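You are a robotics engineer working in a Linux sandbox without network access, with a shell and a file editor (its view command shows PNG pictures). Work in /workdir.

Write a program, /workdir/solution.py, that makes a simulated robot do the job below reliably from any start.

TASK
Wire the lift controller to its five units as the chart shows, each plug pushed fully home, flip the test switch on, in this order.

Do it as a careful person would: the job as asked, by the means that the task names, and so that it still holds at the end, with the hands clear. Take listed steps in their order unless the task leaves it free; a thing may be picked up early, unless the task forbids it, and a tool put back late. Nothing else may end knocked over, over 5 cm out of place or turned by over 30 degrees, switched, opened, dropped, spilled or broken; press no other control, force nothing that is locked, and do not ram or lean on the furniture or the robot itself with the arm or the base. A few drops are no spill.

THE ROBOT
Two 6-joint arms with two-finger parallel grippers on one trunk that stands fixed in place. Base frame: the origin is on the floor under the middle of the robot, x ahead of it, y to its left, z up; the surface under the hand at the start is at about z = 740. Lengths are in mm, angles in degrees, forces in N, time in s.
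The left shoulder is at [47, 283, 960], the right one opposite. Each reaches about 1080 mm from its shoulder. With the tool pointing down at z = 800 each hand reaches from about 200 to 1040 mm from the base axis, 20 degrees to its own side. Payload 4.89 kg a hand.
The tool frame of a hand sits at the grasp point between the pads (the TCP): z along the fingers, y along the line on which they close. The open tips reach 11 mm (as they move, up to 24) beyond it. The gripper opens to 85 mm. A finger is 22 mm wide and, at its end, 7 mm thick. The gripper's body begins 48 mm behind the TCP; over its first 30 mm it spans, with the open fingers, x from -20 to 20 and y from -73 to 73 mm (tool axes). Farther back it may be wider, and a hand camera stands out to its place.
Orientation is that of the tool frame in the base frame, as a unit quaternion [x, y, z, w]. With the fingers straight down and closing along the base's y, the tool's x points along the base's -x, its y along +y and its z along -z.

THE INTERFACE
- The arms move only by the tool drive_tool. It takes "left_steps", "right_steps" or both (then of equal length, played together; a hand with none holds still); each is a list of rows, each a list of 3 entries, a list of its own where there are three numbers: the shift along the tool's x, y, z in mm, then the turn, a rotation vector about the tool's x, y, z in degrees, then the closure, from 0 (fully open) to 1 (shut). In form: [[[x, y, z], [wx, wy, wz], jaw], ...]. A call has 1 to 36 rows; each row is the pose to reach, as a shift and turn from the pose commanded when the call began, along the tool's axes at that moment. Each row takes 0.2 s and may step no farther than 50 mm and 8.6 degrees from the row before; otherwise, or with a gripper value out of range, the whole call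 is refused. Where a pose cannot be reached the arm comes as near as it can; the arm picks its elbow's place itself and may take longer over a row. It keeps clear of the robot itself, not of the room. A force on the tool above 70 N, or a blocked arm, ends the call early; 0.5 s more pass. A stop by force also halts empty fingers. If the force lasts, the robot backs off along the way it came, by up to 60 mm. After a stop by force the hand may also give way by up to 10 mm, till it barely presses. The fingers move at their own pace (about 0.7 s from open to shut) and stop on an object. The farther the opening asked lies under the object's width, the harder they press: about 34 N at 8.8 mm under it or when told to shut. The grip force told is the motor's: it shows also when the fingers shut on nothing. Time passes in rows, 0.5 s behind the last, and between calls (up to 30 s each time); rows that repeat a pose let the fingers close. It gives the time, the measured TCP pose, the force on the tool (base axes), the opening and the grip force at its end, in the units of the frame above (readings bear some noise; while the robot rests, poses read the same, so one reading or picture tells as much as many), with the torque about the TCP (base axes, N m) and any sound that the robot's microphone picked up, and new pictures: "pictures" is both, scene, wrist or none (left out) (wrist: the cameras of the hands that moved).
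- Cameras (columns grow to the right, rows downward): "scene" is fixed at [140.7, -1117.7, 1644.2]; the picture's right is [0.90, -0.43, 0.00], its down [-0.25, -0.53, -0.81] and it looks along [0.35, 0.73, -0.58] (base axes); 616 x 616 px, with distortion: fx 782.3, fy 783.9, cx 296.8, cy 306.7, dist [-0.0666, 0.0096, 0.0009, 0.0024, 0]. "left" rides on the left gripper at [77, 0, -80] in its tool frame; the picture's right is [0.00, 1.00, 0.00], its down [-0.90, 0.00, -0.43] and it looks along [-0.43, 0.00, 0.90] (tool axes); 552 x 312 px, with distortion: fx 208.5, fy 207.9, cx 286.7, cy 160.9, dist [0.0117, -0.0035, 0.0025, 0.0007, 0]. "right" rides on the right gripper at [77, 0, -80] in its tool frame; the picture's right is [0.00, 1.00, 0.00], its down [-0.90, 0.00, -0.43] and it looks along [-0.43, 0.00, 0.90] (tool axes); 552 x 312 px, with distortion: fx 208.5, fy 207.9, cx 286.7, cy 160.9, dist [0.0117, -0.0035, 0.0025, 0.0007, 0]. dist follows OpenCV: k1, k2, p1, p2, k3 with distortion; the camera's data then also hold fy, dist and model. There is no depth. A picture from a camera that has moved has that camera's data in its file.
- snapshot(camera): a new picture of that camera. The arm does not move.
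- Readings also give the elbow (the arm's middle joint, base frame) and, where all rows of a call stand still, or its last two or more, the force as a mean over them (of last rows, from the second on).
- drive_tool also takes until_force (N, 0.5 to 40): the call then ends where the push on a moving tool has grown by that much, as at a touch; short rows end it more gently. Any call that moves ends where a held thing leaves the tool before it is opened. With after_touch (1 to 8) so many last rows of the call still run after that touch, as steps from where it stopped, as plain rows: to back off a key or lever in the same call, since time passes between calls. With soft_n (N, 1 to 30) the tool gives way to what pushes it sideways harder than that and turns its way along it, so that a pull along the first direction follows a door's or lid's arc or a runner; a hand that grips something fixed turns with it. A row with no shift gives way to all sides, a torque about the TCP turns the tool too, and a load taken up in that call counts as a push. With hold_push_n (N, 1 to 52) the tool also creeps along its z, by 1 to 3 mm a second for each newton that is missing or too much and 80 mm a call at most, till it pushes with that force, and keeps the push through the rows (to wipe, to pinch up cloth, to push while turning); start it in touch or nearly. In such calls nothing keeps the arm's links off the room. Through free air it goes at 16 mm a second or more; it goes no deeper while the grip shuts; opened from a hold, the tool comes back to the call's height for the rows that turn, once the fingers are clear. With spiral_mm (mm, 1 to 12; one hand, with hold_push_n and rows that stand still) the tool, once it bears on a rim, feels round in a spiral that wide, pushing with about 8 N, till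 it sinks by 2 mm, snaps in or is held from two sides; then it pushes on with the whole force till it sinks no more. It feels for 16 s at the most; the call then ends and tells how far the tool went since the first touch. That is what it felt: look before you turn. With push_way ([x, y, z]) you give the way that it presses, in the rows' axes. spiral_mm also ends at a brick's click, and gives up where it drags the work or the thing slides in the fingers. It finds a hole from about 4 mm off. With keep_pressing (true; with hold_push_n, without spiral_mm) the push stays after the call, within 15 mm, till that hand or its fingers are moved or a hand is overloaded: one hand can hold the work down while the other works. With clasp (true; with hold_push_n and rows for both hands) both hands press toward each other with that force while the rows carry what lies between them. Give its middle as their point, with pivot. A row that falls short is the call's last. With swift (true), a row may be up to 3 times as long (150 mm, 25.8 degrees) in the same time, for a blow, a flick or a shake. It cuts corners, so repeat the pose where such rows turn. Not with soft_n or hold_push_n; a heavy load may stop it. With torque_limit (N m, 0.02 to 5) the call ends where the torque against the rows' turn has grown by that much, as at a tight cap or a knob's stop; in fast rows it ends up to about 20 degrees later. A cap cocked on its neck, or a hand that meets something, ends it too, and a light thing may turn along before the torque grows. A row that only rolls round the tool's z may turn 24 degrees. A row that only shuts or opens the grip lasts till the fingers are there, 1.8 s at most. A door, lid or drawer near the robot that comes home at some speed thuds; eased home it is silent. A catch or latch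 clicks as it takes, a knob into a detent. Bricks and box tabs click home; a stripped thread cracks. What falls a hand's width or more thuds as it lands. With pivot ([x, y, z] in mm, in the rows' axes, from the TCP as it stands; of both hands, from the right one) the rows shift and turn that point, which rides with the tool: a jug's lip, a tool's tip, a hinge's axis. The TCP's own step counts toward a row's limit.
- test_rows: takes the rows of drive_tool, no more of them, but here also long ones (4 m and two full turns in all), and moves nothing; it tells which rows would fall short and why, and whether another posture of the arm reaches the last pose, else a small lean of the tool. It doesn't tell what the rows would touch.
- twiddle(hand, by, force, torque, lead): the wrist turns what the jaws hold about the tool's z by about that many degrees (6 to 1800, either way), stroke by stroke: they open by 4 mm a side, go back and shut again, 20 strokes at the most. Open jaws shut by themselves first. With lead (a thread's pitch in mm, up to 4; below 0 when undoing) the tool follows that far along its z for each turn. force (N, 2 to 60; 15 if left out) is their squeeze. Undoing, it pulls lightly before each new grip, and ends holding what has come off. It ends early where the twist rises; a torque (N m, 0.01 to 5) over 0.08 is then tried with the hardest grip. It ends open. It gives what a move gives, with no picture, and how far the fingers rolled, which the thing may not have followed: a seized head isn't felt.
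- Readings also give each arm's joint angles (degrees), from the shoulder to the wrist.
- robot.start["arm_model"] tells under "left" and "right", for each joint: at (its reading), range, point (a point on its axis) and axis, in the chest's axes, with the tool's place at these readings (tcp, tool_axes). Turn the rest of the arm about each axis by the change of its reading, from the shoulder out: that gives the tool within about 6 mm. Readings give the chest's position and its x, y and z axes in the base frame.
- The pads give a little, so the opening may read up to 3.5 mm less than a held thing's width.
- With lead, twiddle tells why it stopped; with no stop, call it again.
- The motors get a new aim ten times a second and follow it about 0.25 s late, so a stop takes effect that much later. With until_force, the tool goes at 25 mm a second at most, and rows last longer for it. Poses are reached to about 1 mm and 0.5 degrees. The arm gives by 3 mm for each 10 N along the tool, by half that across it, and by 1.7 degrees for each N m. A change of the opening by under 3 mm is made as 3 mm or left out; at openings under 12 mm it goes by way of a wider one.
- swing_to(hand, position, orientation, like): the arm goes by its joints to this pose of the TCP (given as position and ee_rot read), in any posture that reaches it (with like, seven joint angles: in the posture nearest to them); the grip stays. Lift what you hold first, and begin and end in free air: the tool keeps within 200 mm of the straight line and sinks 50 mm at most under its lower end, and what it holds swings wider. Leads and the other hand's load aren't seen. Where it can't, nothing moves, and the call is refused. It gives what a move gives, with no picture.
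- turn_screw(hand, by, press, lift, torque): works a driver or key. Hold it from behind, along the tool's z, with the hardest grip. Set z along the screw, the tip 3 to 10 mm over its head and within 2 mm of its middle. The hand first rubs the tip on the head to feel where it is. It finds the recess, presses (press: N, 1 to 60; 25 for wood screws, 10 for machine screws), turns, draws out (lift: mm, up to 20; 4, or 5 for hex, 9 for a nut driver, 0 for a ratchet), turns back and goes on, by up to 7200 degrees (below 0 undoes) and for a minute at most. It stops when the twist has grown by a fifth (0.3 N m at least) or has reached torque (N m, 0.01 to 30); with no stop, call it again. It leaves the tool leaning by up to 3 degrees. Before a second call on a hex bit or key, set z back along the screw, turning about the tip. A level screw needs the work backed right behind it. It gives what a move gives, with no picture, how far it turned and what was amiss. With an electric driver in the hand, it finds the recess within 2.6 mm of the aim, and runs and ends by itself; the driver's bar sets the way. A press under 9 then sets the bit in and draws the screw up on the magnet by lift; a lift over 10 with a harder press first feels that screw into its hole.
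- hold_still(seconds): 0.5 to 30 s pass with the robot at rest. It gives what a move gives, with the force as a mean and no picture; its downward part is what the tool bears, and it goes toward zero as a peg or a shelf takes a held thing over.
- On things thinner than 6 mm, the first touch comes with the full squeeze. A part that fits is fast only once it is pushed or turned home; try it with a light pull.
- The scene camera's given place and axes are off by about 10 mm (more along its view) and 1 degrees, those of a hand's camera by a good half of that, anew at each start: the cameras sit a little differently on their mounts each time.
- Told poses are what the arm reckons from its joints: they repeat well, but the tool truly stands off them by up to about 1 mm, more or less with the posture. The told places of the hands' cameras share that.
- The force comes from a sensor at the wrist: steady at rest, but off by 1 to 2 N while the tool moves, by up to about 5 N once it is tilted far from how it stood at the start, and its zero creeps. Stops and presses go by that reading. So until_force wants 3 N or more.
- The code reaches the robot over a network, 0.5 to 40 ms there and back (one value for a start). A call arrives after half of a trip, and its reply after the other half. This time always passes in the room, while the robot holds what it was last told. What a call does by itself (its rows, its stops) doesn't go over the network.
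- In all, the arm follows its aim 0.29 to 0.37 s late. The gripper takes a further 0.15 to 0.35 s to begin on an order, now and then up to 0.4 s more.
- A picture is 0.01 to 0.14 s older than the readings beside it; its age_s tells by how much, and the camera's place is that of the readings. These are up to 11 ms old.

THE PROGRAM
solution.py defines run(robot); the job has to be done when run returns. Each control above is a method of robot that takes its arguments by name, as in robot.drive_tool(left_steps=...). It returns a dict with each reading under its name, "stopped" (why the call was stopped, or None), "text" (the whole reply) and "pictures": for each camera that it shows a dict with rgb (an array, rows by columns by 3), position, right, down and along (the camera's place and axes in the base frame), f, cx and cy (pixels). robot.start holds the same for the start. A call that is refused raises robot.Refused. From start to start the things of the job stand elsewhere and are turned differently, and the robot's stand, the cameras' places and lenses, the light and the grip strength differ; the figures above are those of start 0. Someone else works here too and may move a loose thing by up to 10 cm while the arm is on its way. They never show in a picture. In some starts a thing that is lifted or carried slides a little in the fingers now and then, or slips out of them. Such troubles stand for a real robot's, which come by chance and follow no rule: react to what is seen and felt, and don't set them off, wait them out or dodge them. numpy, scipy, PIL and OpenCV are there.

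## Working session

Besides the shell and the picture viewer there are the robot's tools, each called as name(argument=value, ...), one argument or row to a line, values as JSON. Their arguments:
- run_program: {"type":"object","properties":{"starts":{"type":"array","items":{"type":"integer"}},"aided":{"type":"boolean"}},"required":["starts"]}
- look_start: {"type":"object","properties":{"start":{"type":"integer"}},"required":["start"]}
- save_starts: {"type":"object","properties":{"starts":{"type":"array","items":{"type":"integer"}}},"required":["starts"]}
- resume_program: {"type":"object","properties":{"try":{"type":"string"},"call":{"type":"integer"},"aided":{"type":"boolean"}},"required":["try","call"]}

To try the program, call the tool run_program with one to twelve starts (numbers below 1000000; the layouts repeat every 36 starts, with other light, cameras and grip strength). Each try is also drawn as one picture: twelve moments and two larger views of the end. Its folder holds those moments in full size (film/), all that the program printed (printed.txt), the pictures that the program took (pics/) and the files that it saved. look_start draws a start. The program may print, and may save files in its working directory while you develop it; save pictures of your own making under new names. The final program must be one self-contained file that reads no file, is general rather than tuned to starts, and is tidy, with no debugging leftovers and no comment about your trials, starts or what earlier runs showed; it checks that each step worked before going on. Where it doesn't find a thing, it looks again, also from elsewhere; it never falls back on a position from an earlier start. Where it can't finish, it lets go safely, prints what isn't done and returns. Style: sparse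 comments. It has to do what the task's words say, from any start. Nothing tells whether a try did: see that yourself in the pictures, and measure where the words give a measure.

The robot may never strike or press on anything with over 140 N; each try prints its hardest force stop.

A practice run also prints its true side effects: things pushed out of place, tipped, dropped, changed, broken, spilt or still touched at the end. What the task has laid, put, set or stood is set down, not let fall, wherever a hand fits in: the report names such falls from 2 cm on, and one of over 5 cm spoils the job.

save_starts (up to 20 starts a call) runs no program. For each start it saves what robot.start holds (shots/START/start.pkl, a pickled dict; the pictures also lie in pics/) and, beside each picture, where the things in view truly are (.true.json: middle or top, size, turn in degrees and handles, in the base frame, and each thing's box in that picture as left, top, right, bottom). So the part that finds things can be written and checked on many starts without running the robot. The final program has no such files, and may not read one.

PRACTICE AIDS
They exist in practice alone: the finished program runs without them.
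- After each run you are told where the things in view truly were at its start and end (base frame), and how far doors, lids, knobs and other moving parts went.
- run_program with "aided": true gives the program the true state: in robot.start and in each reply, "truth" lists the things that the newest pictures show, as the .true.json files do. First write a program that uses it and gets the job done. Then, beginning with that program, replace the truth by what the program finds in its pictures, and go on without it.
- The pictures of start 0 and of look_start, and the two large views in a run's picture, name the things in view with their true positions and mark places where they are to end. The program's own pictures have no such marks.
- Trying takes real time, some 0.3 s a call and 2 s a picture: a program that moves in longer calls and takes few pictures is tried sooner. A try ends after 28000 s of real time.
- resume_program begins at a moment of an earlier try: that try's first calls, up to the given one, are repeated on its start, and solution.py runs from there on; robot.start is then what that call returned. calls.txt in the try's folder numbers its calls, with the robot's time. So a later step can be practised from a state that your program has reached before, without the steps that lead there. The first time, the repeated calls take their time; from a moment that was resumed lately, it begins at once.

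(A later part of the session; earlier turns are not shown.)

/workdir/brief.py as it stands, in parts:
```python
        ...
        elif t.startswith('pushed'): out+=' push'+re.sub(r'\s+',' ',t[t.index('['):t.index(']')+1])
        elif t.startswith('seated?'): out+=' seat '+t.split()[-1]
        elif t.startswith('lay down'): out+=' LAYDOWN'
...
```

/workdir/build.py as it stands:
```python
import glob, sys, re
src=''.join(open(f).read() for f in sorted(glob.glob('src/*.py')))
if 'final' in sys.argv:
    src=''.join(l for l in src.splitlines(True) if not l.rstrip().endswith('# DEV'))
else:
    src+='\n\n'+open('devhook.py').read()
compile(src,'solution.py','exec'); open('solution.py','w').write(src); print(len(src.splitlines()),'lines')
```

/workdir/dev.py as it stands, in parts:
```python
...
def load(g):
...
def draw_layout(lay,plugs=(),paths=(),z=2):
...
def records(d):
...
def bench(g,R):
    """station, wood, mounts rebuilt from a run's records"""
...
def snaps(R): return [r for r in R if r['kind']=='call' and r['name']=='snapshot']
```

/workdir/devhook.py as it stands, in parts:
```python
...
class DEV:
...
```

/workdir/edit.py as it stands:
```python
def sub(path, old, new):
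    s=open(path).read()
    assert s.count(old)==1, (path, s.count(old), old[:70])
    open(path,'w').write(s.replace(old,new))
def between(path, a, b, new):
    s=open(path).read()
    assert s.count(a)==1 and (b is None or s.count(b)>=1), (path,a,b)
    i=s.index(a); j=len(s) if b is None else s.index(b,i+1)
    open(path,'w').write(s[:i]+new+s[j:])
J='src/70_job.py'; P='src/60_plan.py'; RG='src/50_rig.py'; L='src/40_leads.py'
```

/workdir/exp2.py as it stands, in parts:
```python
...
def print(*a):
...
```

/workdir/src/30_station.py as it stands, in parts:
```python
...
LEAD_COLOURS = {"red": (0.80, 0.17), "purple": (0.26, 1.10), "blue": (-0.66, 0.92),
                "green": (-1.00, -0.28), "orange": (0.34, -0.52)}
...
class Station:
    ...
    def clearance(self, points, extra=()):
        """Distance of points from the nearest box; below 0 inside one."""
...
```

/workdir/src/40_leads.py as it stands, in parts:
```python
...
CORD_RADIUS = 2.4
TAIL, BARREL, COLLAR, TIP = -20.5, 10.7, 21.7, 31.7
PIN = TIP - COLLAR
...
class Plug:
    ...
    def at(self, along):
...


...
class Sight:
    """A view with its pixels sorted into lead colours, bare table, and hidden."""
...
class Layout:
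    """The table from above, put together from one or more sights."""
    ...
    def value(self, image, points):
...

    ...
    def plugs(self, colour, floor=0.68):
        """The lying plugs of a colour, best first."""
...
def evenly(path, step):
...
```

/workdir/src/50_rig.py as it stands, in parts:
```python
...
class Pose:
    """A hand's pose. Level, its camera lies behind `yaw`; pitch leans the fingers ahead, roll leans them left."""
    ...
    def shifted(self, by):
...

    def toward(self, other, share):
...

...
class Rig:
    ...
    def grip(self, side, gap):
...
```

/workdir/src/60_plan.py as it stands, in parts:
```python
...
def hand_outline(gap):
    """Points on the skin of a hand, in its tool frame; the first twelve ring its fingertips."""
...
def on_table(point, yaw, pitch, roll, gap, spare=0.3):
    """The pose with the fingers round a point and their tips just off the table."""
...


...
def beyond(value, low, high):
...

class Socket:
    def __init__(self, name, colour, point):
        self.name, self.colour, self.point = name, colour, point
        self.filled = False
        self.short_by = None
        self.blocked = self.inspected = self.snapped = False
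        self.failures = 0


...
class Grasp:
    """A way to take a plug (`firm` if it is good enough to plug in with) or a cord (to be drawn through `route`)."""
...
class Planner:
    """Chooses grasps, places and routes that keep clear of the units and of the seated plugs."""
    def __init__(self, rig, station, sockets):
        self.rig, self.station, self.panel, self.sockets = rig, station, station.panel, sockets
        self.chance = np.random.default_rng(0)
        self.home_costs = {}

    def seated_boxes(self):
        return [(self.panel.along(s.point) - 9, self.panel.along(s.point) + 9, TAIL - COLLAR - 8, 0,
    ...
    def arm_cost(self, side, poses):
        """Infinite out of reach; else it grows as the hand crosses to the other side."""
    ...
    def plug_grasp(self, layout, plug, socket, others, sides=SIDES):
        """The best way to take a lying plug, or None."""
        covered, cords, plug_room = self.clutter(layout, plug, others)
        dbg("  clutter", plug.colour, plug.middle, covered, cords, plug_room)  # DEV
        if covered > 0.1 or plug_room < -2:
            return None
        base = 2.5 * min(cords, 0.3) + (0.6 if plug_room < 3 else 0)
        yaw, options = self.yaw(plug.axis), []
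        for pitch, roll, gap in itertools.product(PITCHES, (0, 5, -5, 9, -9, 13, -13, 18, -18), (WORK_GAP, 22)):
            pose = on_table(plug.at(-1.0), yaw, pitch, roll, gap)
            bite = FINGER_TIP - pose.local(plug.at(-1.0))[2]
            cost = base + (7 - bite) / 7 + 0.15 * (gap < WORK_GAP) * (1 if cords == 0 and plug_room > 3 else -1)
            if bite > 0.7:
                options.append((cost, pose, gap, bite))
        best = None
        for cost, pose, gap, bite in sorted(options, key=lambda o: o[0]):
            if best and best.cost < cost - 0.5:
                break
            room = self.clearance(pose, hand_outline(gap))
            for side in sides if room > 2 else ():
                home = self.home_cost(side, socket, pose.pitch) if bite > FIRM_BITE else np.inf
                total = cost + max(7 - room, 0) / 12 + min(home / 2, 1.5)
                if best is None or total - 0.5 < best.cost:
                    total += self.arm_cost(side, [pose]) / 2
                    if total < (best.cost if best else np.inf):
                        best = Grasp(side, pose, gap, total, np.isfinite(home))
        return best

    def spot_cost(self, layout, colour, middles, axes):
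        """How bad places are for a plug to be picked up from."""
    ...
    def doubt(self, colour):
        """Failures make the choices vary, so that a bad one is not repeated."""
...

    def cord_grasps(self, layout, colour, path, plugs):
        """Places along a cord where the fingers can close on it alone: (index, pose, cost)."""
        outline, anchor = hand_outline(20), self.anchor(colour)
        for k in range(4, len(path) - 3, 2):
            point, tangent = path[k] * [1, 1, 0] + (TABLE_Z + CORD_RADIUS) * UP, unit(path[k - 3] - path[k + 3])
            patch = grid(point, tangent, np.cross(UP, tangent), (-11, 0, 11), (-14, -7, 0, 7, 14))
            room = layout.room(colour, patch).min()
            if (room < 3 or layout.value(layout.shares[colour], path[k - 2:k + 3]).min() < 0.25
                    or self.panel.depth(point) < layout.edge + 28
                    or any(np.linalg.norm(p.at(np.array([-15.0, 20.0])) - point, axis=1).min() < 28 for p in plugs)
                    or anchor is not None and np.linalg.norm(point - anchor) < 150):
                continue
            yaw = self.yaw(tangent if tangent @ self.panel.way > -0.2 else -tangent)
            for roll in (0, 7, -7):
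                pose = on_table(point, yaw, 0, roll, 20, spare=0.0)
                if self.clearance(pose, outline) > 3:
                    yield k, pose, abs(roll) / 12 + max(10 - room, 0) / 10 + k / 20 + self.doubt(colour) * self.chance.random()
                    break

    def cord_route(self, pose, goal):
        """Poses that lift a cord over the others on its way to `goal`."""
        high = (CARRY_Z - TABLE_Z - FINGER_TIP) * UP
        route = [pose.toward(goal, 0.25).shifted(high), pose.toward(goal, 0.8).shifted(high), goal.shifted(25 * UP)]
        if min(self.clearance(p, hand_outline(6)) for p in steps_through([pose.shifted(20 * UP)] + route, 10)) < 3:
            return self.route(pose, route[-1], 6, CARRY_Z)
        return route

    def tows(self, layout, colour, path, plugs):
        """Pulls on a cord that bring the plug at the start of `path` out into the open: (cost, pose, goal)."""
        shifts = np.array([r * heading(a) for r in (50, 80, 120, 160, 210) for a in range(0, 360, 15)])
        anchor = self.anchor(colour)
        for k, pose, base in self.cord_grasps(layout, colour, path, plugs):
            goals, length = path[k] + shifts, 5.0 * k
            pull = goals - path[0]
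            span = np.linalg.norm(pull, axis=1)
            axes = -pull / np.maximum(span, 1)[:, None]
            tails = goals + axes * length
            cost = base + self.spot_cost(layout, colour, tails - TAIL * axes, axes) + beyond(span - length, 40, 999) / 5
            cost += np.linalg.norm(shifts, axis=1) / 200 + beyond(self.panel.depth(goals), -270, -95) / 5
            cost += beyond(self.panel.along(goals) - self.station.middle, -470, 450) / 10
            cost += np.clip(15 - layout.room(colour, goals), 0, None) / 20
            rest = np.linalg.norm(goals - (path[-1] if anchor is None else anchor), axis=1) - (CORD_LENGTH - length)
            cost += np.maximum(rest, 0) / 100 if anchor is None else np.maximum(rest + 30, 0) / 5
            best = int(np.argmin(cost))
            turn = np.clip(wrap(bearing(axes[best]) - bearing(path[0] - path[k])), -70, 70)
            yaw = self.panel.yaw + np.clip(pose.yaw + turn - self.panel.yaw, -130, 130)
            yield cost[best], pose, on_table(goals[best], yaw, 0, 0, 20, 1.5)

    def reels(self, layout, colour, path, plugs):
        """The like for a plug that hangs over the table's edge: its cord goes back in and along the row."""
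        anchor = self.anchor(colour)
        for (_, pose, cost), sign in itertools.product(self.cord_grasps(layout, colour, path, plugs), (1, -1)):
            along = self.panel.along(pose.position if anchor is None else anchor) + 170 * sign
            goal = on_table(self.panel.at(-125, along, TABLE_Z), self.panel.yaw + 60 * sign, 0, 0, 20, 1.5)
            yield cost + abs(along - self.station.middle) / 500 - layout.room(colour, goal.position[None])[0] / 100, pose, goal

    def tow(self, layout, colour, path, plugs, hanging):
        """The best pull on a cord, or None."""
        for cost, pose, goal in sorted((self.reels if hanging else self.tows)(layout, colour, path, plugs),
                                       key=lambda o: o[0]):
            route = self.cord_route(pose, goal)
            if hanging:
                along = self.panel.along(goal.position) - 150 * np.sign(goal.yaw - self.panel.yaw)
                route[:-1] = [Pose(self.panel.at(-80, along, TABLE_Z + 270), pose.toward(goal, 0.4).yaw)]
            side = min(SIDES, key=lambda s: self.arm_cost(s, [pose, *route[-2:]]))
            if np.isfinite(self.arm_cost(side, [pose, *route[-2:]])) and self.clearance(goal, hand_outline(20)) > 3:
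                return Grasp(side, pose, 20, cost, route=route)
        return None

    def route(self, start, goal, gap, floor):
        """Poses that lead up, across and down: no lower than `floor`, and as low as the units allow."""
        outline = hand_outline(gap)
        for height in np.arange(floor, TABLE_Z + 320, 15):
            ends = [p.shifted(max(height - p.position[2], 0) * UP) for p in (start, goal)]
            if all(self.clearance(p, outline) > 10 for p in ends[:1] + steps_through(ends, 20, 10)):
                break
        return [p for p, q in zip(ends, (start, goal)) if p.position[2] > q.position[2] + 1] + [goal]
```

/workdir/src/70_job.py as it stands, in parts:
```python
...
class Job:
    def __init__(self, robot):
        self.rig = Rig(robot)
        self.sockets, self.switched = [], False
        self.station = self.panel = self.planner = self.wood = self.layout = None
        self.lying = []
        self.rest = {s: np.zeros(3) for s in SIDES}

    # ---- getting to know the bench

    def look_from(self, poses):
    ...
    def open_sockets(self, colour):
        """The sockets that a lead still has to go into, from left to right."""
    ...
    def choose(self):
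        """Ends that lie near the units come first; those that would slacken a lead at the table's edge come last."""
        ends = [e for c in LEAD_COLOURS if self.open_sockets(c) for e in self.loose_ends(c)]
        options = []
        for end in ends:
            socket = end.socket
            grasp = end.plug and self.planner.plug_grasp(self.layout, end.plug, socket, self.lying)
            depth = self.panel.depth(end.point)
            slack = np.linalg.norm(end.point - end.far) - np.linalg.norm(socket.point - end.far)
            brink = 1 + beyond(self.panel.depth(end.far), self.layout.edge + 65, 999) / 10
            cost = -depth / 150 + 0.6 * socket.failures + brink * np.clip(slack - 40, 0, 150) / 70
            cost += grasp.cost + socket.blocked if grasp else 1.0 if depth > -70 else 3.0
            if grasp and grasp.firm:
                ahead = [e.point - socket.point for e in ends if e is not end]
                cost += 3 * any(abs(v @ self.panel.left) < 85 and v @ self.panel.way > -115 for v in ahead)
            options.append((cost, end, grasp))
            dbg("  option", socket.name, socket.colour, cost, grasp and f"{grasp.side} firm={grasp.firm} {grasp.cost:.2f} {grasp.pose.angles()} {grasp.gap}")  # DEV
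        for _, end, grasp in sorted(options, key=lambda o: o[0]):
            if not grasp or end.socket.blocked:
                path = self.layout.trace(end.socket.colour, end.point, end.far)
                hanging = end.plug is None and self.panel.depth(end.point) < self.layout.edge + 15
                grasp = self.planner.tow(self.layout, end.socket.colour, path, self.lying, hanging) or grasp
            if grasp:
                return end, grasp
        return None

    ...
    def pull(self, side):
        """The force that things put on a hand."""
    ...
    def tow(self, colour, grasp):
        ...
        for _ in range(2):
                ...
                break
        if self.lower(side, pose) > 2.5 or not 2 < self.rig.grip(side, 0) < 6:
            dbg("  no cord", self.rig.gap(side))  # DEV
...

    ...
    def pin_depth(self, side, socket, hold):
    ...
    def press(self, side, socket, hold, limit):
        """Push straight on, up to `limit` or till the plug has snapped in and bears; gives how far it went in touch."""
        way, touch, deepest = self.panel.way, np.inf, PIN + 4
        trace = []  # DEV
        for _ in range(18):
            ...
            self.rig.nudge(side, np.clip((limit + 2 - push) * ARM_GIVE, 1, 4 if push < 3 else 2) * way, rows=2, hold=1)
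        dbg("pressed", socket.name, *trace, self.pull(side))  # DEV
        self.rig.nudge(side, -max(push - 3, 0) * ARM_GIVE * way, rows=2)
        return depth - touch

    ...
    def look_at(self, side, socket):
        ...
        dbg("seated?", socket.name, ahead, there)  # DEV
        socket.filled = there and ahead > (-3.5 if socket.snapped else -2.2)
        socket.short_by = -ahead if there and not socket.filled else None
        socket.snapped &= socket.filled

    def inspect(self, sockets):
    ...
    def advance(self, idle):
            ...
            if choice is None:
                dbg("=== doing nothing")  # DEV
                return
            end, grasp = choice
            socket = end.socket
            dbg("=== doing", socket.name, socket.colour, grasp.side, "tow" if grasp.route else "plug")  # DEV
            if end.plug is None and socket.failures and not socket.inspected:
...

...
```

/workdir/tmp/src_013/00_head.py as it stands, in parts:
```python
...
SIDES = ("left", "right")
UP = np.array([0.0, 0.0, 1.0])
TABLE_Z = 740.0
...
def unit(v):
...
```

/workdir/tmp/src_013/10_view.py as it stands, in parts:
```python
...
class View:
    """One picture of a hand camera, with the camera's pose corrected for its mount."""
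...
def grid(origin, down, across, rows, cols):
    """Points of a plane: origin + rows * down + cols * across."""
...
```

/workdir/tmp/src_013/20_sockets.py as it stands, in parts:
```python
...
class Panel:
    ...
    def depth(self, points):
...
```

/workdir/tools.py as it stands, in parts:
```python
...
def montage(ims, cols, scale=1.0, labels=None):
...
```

View /workdir/tmp/a.png

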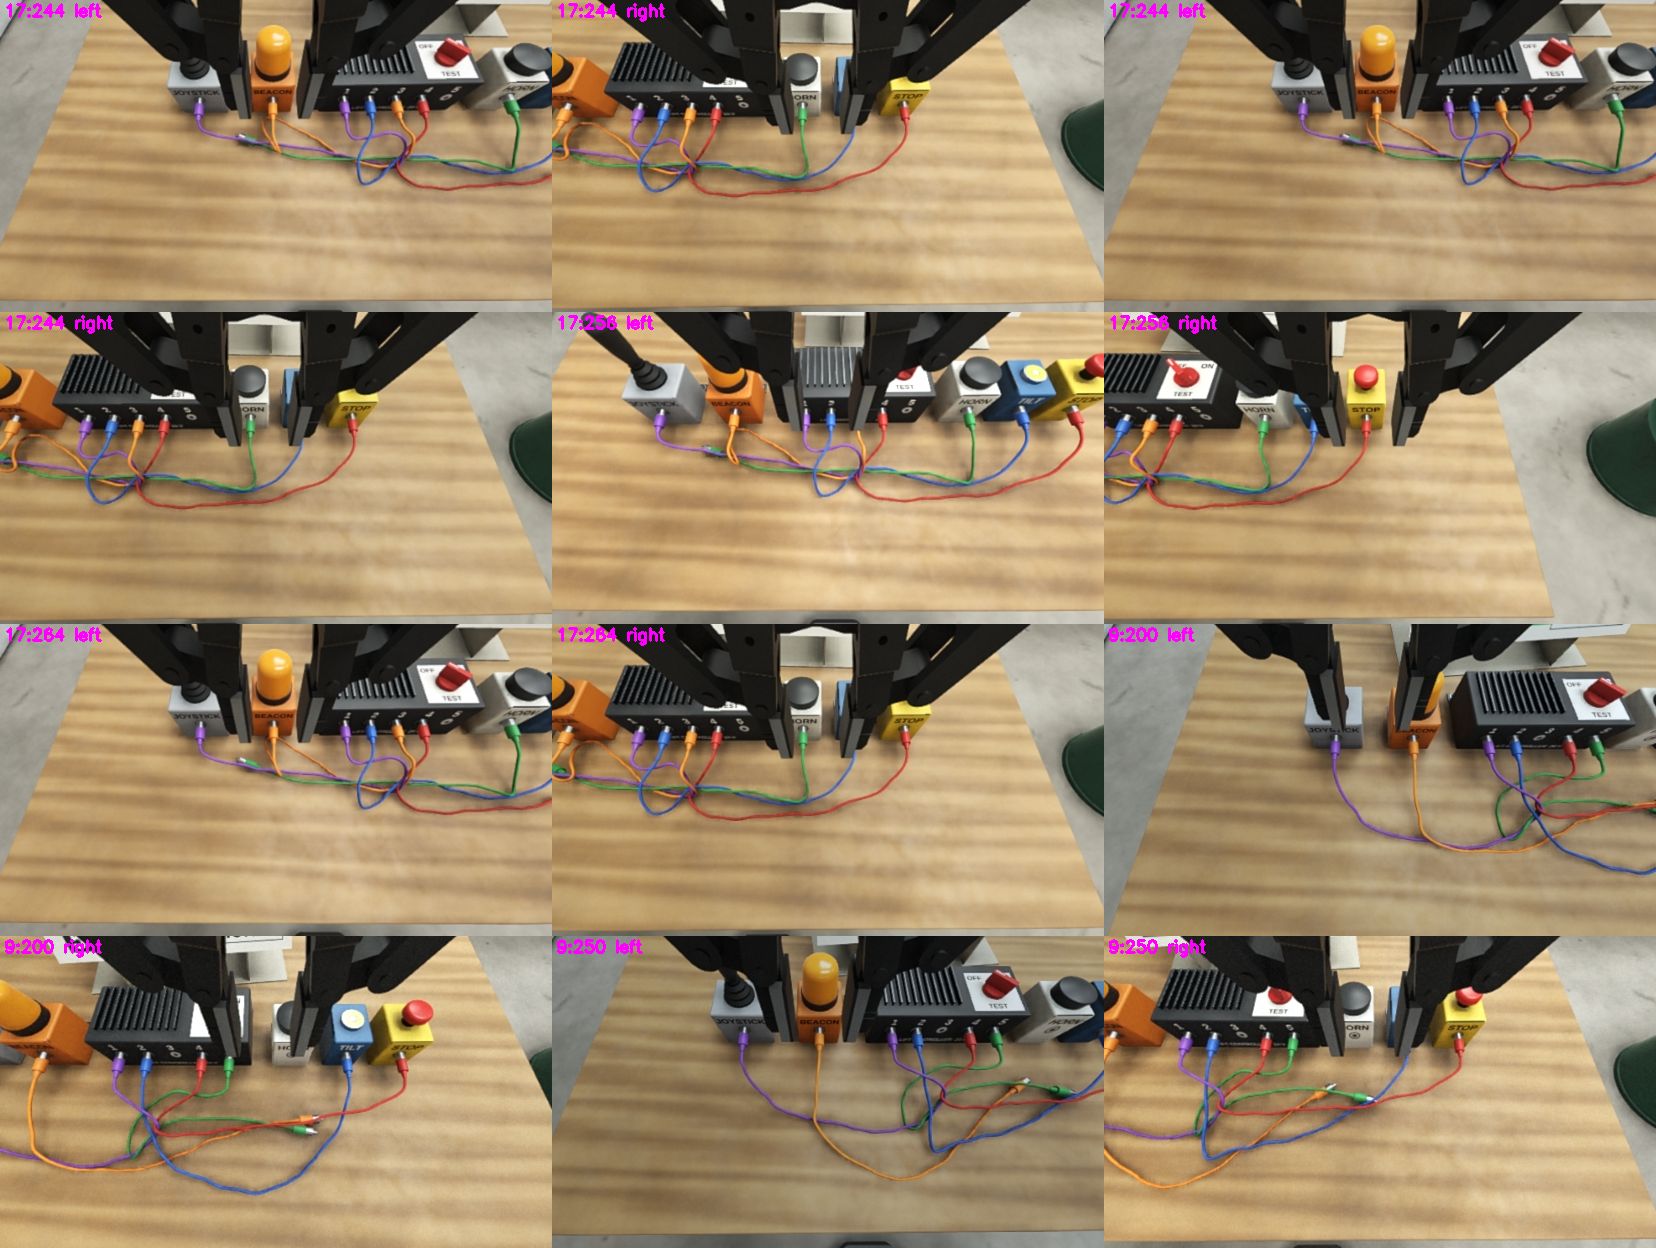

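```bash
cd /workdir && python3 - <<'EOF'
from edit import *
sub(P,'''        self.blocked = self.inspected = self.snapped = False
''','''        self.blocked = self.inspected = self.snapped = self.pushed_hard = False
''')
between(P,'    def cord_grasps(self','    def cord_route(self','''    def cord_grasps(self, layout, colour, path, plugs):
        """Places along a cord where the fingers can close on it, best alone: (index, Grasp)."""
        anchor = self.anchor(colour)
        for k in range(4, len(path) - 3, 2):
            point, tangent = path[k] * [1, 1, 0] + (TABLE_Z + CORD_RADIUS) * UP, unit(path[k - 3] - path[k + 3])
            shown = layout.value(layout.shares[colour], path[k - 2:k + 3])
            if (shown.mean() < 0.3 or self.panel.depth(point) < layout.edge + 28
                    or any(np.linalg.norm(p.at(np.array([-15.0, 20.0])) - point, axis=1).min() < 28 for p in plugs)
                    or anchor is not None and np.linalg.norm(point - anchor) < 150):
                continue

            def room(offsets):
                return layout.room(colour, grid(point, tangent, np.cross(UP, tangent), (-11, 0, 11), offsets)).min()
            alone = room((-14, -7, 0, 7, 14))
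            gap = next((g for g in (20, 32) if room(np.outer((-1, 1), (g / 2 + 1, g / 2 + 5)).ravel()) >= 3), None)
            if gap is None:
                continue
            cost = max(10 - alone, 0) / 10 + 3 * (alone < 3 or shown.min() < 0.25) + k / 20
            yaw = self.yaw(tangent if tangent @ self.panel.way > -0.2 else -tangent)
            for roll in (0, 7, -7):
                pose = on_table(point, yaw, 0, roll, gap, spare=0.0)
                if self.clearance(pose, hand_outline(gap)) > 3:
                    yield k, Grasp(None, pose, gap, cost + abs(roll) / 12 + self.doubt(colour) * self.chance.random())
                    break

''')
sub(P,'''open: (cost, pose, goal)."""''','''open: (cost, Grasp, goal)."""''')
sub(P,'''        for k, pose, base in self.cord_grasps(layout, colour, path, plugs):
''','''        for k, grasp in self.cord_grasps(layout, colour, path, plugs):
''')
sub(P,'''            cost = base + self.spot_cost(layout, colour, tails - TAIL * axes, axes) + beyond(span - length, 40, 999) / 5
''','''            cost = self.spot_cost(layout, colour, tails - TAIL * axes, axes) + beyond(span - length, 40, 999) / 5
''')
sub(P,'''np.clip(pose.yaw + turn - self.panel.yaw, -130, 130)
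            yield cost[best], pose, on_table(''','''np.clip(grasp.pose.yaw + turn - self.panel.yaw, -130, 130)
            yield cost[best], grasp, on_table(''')
sub(P,'''        for (_, pose, cost), sign in itertools.product(self.cord_grasps(layout, colour, path, plugs), (1, -1)):
            along = self.panel.along(pose.position if anchor is None else anchor) + 170 * sign''','''        for (_, grasp), sign in itertools.product(self.cord_grasps(layout, colour, path, plugs), (1, -1)):
            along = self.panel.along(grasp.pose.position if anchor is None else anchor) + 170 * sign''')
sub(P,'''            yield cost + abs(along - self.station.middle) / 500 - layout.room(colour, goal.position[None])[0] / 100, pose, goal''','''            yield abs(along - self.station.middle) / 500 - layout.room(colour, goal.position[None])[0] / 100, grasp, goal''')
between(P,'    def tow(self','    def route(self','''    def tow(self, layout, colour, path, plugs, hanging):
        """The best pull on a cord, or None."""
        options = (self.reels if hanging else self.tows)(layout, colour, path, plugs)
        for cost, grasp, goal in sorted(options, key=lambda o: o[0] + o[1].cost):
            pose, route = grasp.pose, self.cord_route(grasp.pose, goal)
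            if hanging:
                along = self.panel.along(goal.position) - 150 * np.sign(goal.yaw - self.panel.yaw)
                route[:-1] = [Pose(self.panel.at(-80, along, TABLE_Z + 270), pose.toward(goal, 0.4).yaw)]
            reach, side = min((self.arm_cost(s, [pose, *route[-2:]]), s) for s in SIDES)
            if np.isfinite(reach) and self.clearance(goal, hand_outline(grasp.gap)) > 3:
                return Grasp(side, pose, grasp.gap, cost + grasp.cost, route=route)
        return None

''')
sub(P,'''        if covered > 0.1 or plug_room < -2:
            return None
        base = 2.5 * min(cords, 0.3) + (0.6 if plug_room < 3 else 0)''','''        if (covered > 0.1 or plug_room < -2) and socket.failures < 4:
            return None
        base = 2.5 * min(cords, 0.3) + (0.6 if plug_room < 3 else 0) + 3 * covered''')
sub(J,'not 2 < self.rig.grip(side, 0) < 6:','not 2 < self.rig.grip(side, 0) < 11:')
sub(J,'''        way, touch, deepest = self.panel.way, np.inf, PIN + 4
''','''        way, touch = self.panel.way, np.inf
        deepest = max(PIN + 4, self.pin_depth(side, socket, hold) + 6)
''')
sub(J,'''        dbg("pressed", socket.name, *trace, self.pull(side))  # DEV
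''','''        dbg("pressed", socket.name, *trace, self.pull(side))  # DEV
        socket.pushed_hard = push > 28
''')
sub(J,'''        socket.filled = there and ahead > (-3.5 if socket.snapped else -2.2)
        socket.short_by = -ahead if there and not socket.filled else None
        socket.snapped &= socket.filled
''','''        socket.filled = there and (socket.snapped and ahead > -3.5 or socket.pushed_hard and ahead > -1.3)
        socket.short_by = max(-ahead, 1.0) if there and not socket.filled else None
        if not socket.filled:
            socket.snapped = socket.pushed_hard = False
''')
sub(J,'''                dbg("=== doing nothing")  # DEV
                return
''','''                dbg("=== doing nothing")  # DEV
                for socket in self.sockets:
                    socket.failures += not socket.filled
                return
''')
EOF
cat > t27.py <<'EOF'
"""replan from logged surveys: t27.py run start:n ..."""
from dev import *
import sys
load(globals())
def dbg(*a): print(*[np.round(x,2) if isinstance(x,(np.ndarray,float)) else x for x in a])
ims=[]
for a in sys.argv[2:]:
    st_,n=a.split(':'); n=int(n); R=records(f'runs/{sys.argv[1]}_start{st_}'); st,wood,mounts=bench(globals(),R)
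    class Rb: start=R[0]['reply']
    job=Job(Rb); job.station,job.panel,job.wood=st,st.panel,wood
    P=[r for r in R if r.get('tag')=='setup'][0]['points']; names='port 1,JOYSTICK,port 2,TILT,port 3,BEACON,port 4,STOP,port 5,HORN'.split(','); cols='purple blue orange red green'.split()
    job.sockets=[Socket(names[k],cols[k//2],P[k]) for k in range(10)]
    for s,f in zip(job.sockets,[r['filled'] for r in R if r.get('tag')=='survey' and r['n']==n][0]): s.filled=f
    job.planner=Planner(job.rig,st,job.sockets)
    V=[View(s,p,mounts[s]) for r in snaps(R) if r['n']==n for s,p in r['reply']['pictures'].items()][-2:]
    job.layout=Layout([Sight(v,wood[v.side],st,job.planner.seated_boxes()) for v in V],st.panel,(-400,140),(st.middle-680,st.middle+680))
    job.lying=[p for c in LEAD_COLOURS for p in job.layout.plugs(c)[:len(job.open_sockets(c))]]
    for s in job.sockets: s.blocked=True
    t=time.time(); ch=job.choose(); print(a,'edge',job.layout.edge,ch and (ch[0].socket.name,ch[1].side,ch[1].gap,round(ch[1].cost,2)),round(time.time()-t,1))
    ims.append(draw_layout(job.layout,job.lying,[evenly(np.array([p.position for p in [ch[1].pose]+(ch[1].route or [ch[1].pose.shifted(UP)])]),2)] if ch else [],z=1))
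cv2.imwrite('tmp/a.png',montage(ims,2,1,sys.argv[2:]))
EOF
python3 t27.py 016 17:244 17:246 17:256 9:195 9:200 9:250 | grep -v clutter
```

```text
  option port 5 green 3.5 None
17:244 edge -314.0 ('port 5', 'right', 20, np.float64(12.62)) 0.1
  option port 5 green 3.53 None
17:246 edge -290.0 ('port 5', 'right', 20, np.float64(12.67)) 0.0
  option port 5 green 3.5 None
17:256 edge -314.0 ('port 5', 'right', 20, np.float64(12.24)) 0.0
  option HORN green 5.09 right firm=True 0.32 [-100.95    3.      0.  ] 22
  option port 3 orange 5.79 None
9:195 edge -314.0 ('HORN', 'right', 22, np.float64(0.32)) 0.1
  option HORN green 2.2 right firm=True 0.45 [-106.59    3.      0.  ] 22
  option port 3 orange 1.97 left firm=True 0.63 [ 9.5  3.  -9. ] 28.0
9:200 edge -290.0 ('port 3', 'left', 28.0, np.float64(0.63)) 0.1
  option HORN green 4.97 right firm=True 0.32 [-103.63    3.      0.  ] 22
  option port 3 orange 3.37 right firm=True 0.54 [-58.84   3.     0.  ] 22
9:250 edge -314.0 ('port 3', 'left', 20, np.float64(4.88)) 0.2
```

View /workdir/tmp/a.png

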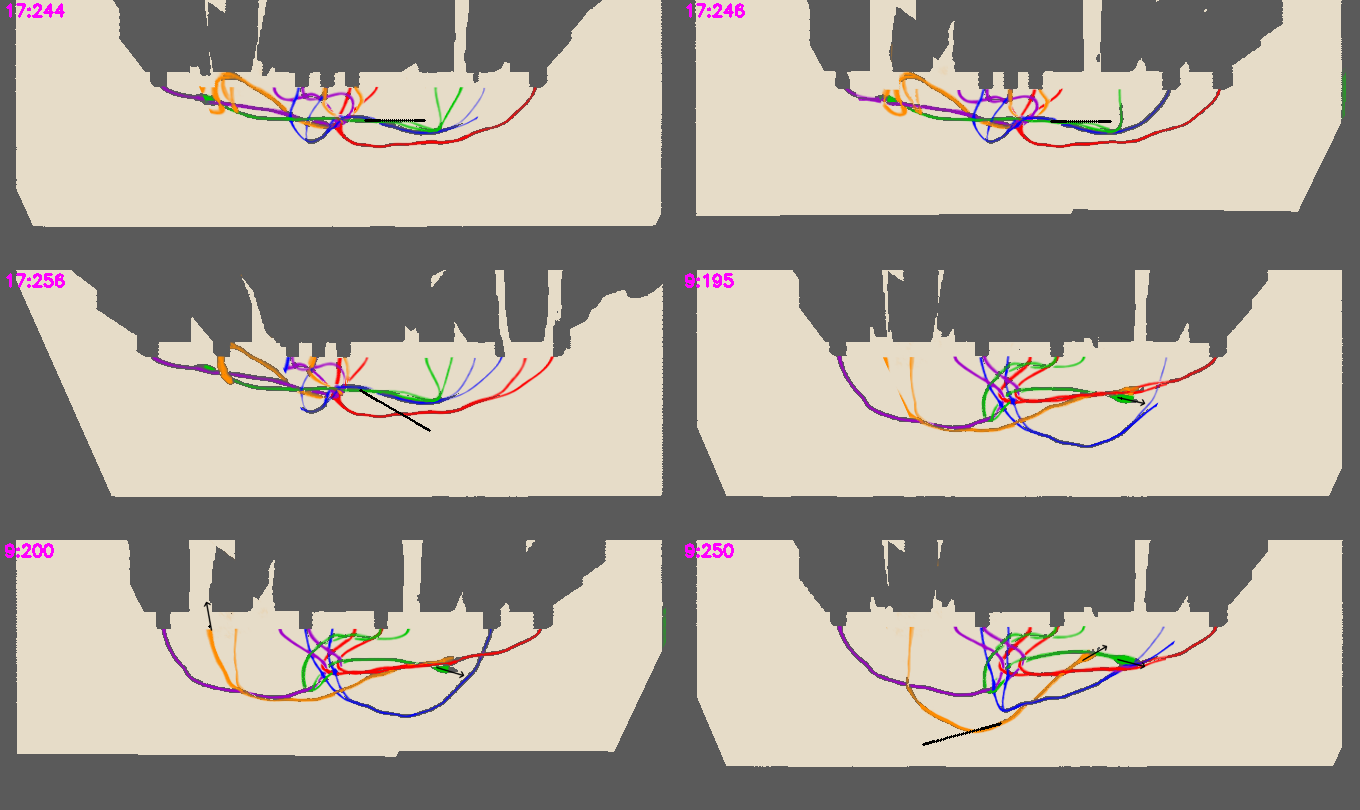

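```bash
cd /workdir && python3 - <<'EOF'
from edit import *
sub(P,'''        anchor = self.anchor(colour)
        for k in range(4, len(path) - 3, 2):
''','''        aloft = 3 if self.anchor(colour) is None else 24
        for k in range(4, len(path) - aloft, 2):
''')
sub(P,'''            if (shown.mean() < 0.3 or self.panel.depth(point) < layout.edge + 28
                    or any(np.linalg.norm(p.at(np.array([-15.0, 20.0])) - point, axis=1).min() < 28 for p in plugs)
                    or anchor is not None and np.linalg.norm(point - anchor) < 150):''','''            if (shown.mean() < 0.3 or self.panel.depth(point) < self.edge + 28
                    or any(np.linalg.norm(p.at(np.array([-15.0, 20.0])) - point, axis=1).min() < 28 for p in plugs)):''')
sub(P,'''        self.home_costs = {}
''','''        self.home_costs = {}
        self.edge = 0.0
''')
sub(J,'''        self.lying = []
        for colour in LEAD_COLOURS:
            loose = len(self.open_sockets(colour))
            self.lying += self.layout.plugs(colour)[:loose] if loose else []
''','''        self.planner.edge = min(self.planner.edge, self.layout.edge)
        self.lying = []
        for colour in filter(self.open_sockets, LEAD_COLOURS):
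            plugs = [p for p in self.layout.plugs(colour) if self.station.clearance(p.at([0, COLLAR])).min() > 0]
            self.lying += plugs[:len(self.open_sockets(colour))]
''')
sub(J,'self.layout.edge + 65','self.planner.edge + 65')
sub(J,'self.layout.edge + 15','self.planner.edge + 15')
EOF
sed -i 's/^    job.lying=/    job.planner.edge=job.layout.edge; job.lying=/' t27.py; python3 t27.py 016 17:244 9:195 | grep -v clutter; sed -i "s/elif t.startswith('seated?'): out+=' seat '+t.split()\[-1\]/elif t.startswith('seated?'): out+=' seat '+t.split()[-2]+('' if t.split()[-1]=='True' else '!')/" brief.py
cat > odd.sh <<'EOF'
python3 brief.py "$@" | sed -E 's/ P\(([^)]*)\)//g; s/ g14\.[0-9]\/[0-9.]+//; s/tow [a-z]+ \[[^>]*> \[[^]]*\] \[[^]]*\]//; s/ STOP\(the force on the tool changed by as \)/ S/g; s/! tension \[[^]]*\]/T/g; s/! giving way \[[^]]*\]/G/g; s/inspection:( seat -?[0-1]\.[0-9])+/inspection:/; s/ STOP\(the torque[^)]*\)//' | cut -c1-200 | grep -v -E "^[0-9]+ [0-9]+s [A-Za-z0-9 ]+ plug:( S)? short -?[0-3]\.[0-9]+ bite [0-9.]+ ang [-0-9,]+ e[-0-9.]+( T)* e[-0-9.]+ <snap> seat -?[01]\.[0-9]$|^$"
EOF
python3 build.py
```

```text
  option port 5 green 3.5 None
17:244 edge -314.0 ('port 5', 'right', 20, np.float64(12.62)) 0.1
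  option HORN green 5.09 right firm=True 0.32 [-100.95    3.      0.  ] 22
  option port 3 orange 5.79 None
9:195 edge -314.0 ('HORN', 'left', 20, np.float64(3.11)) 0.1
1701 lines
```

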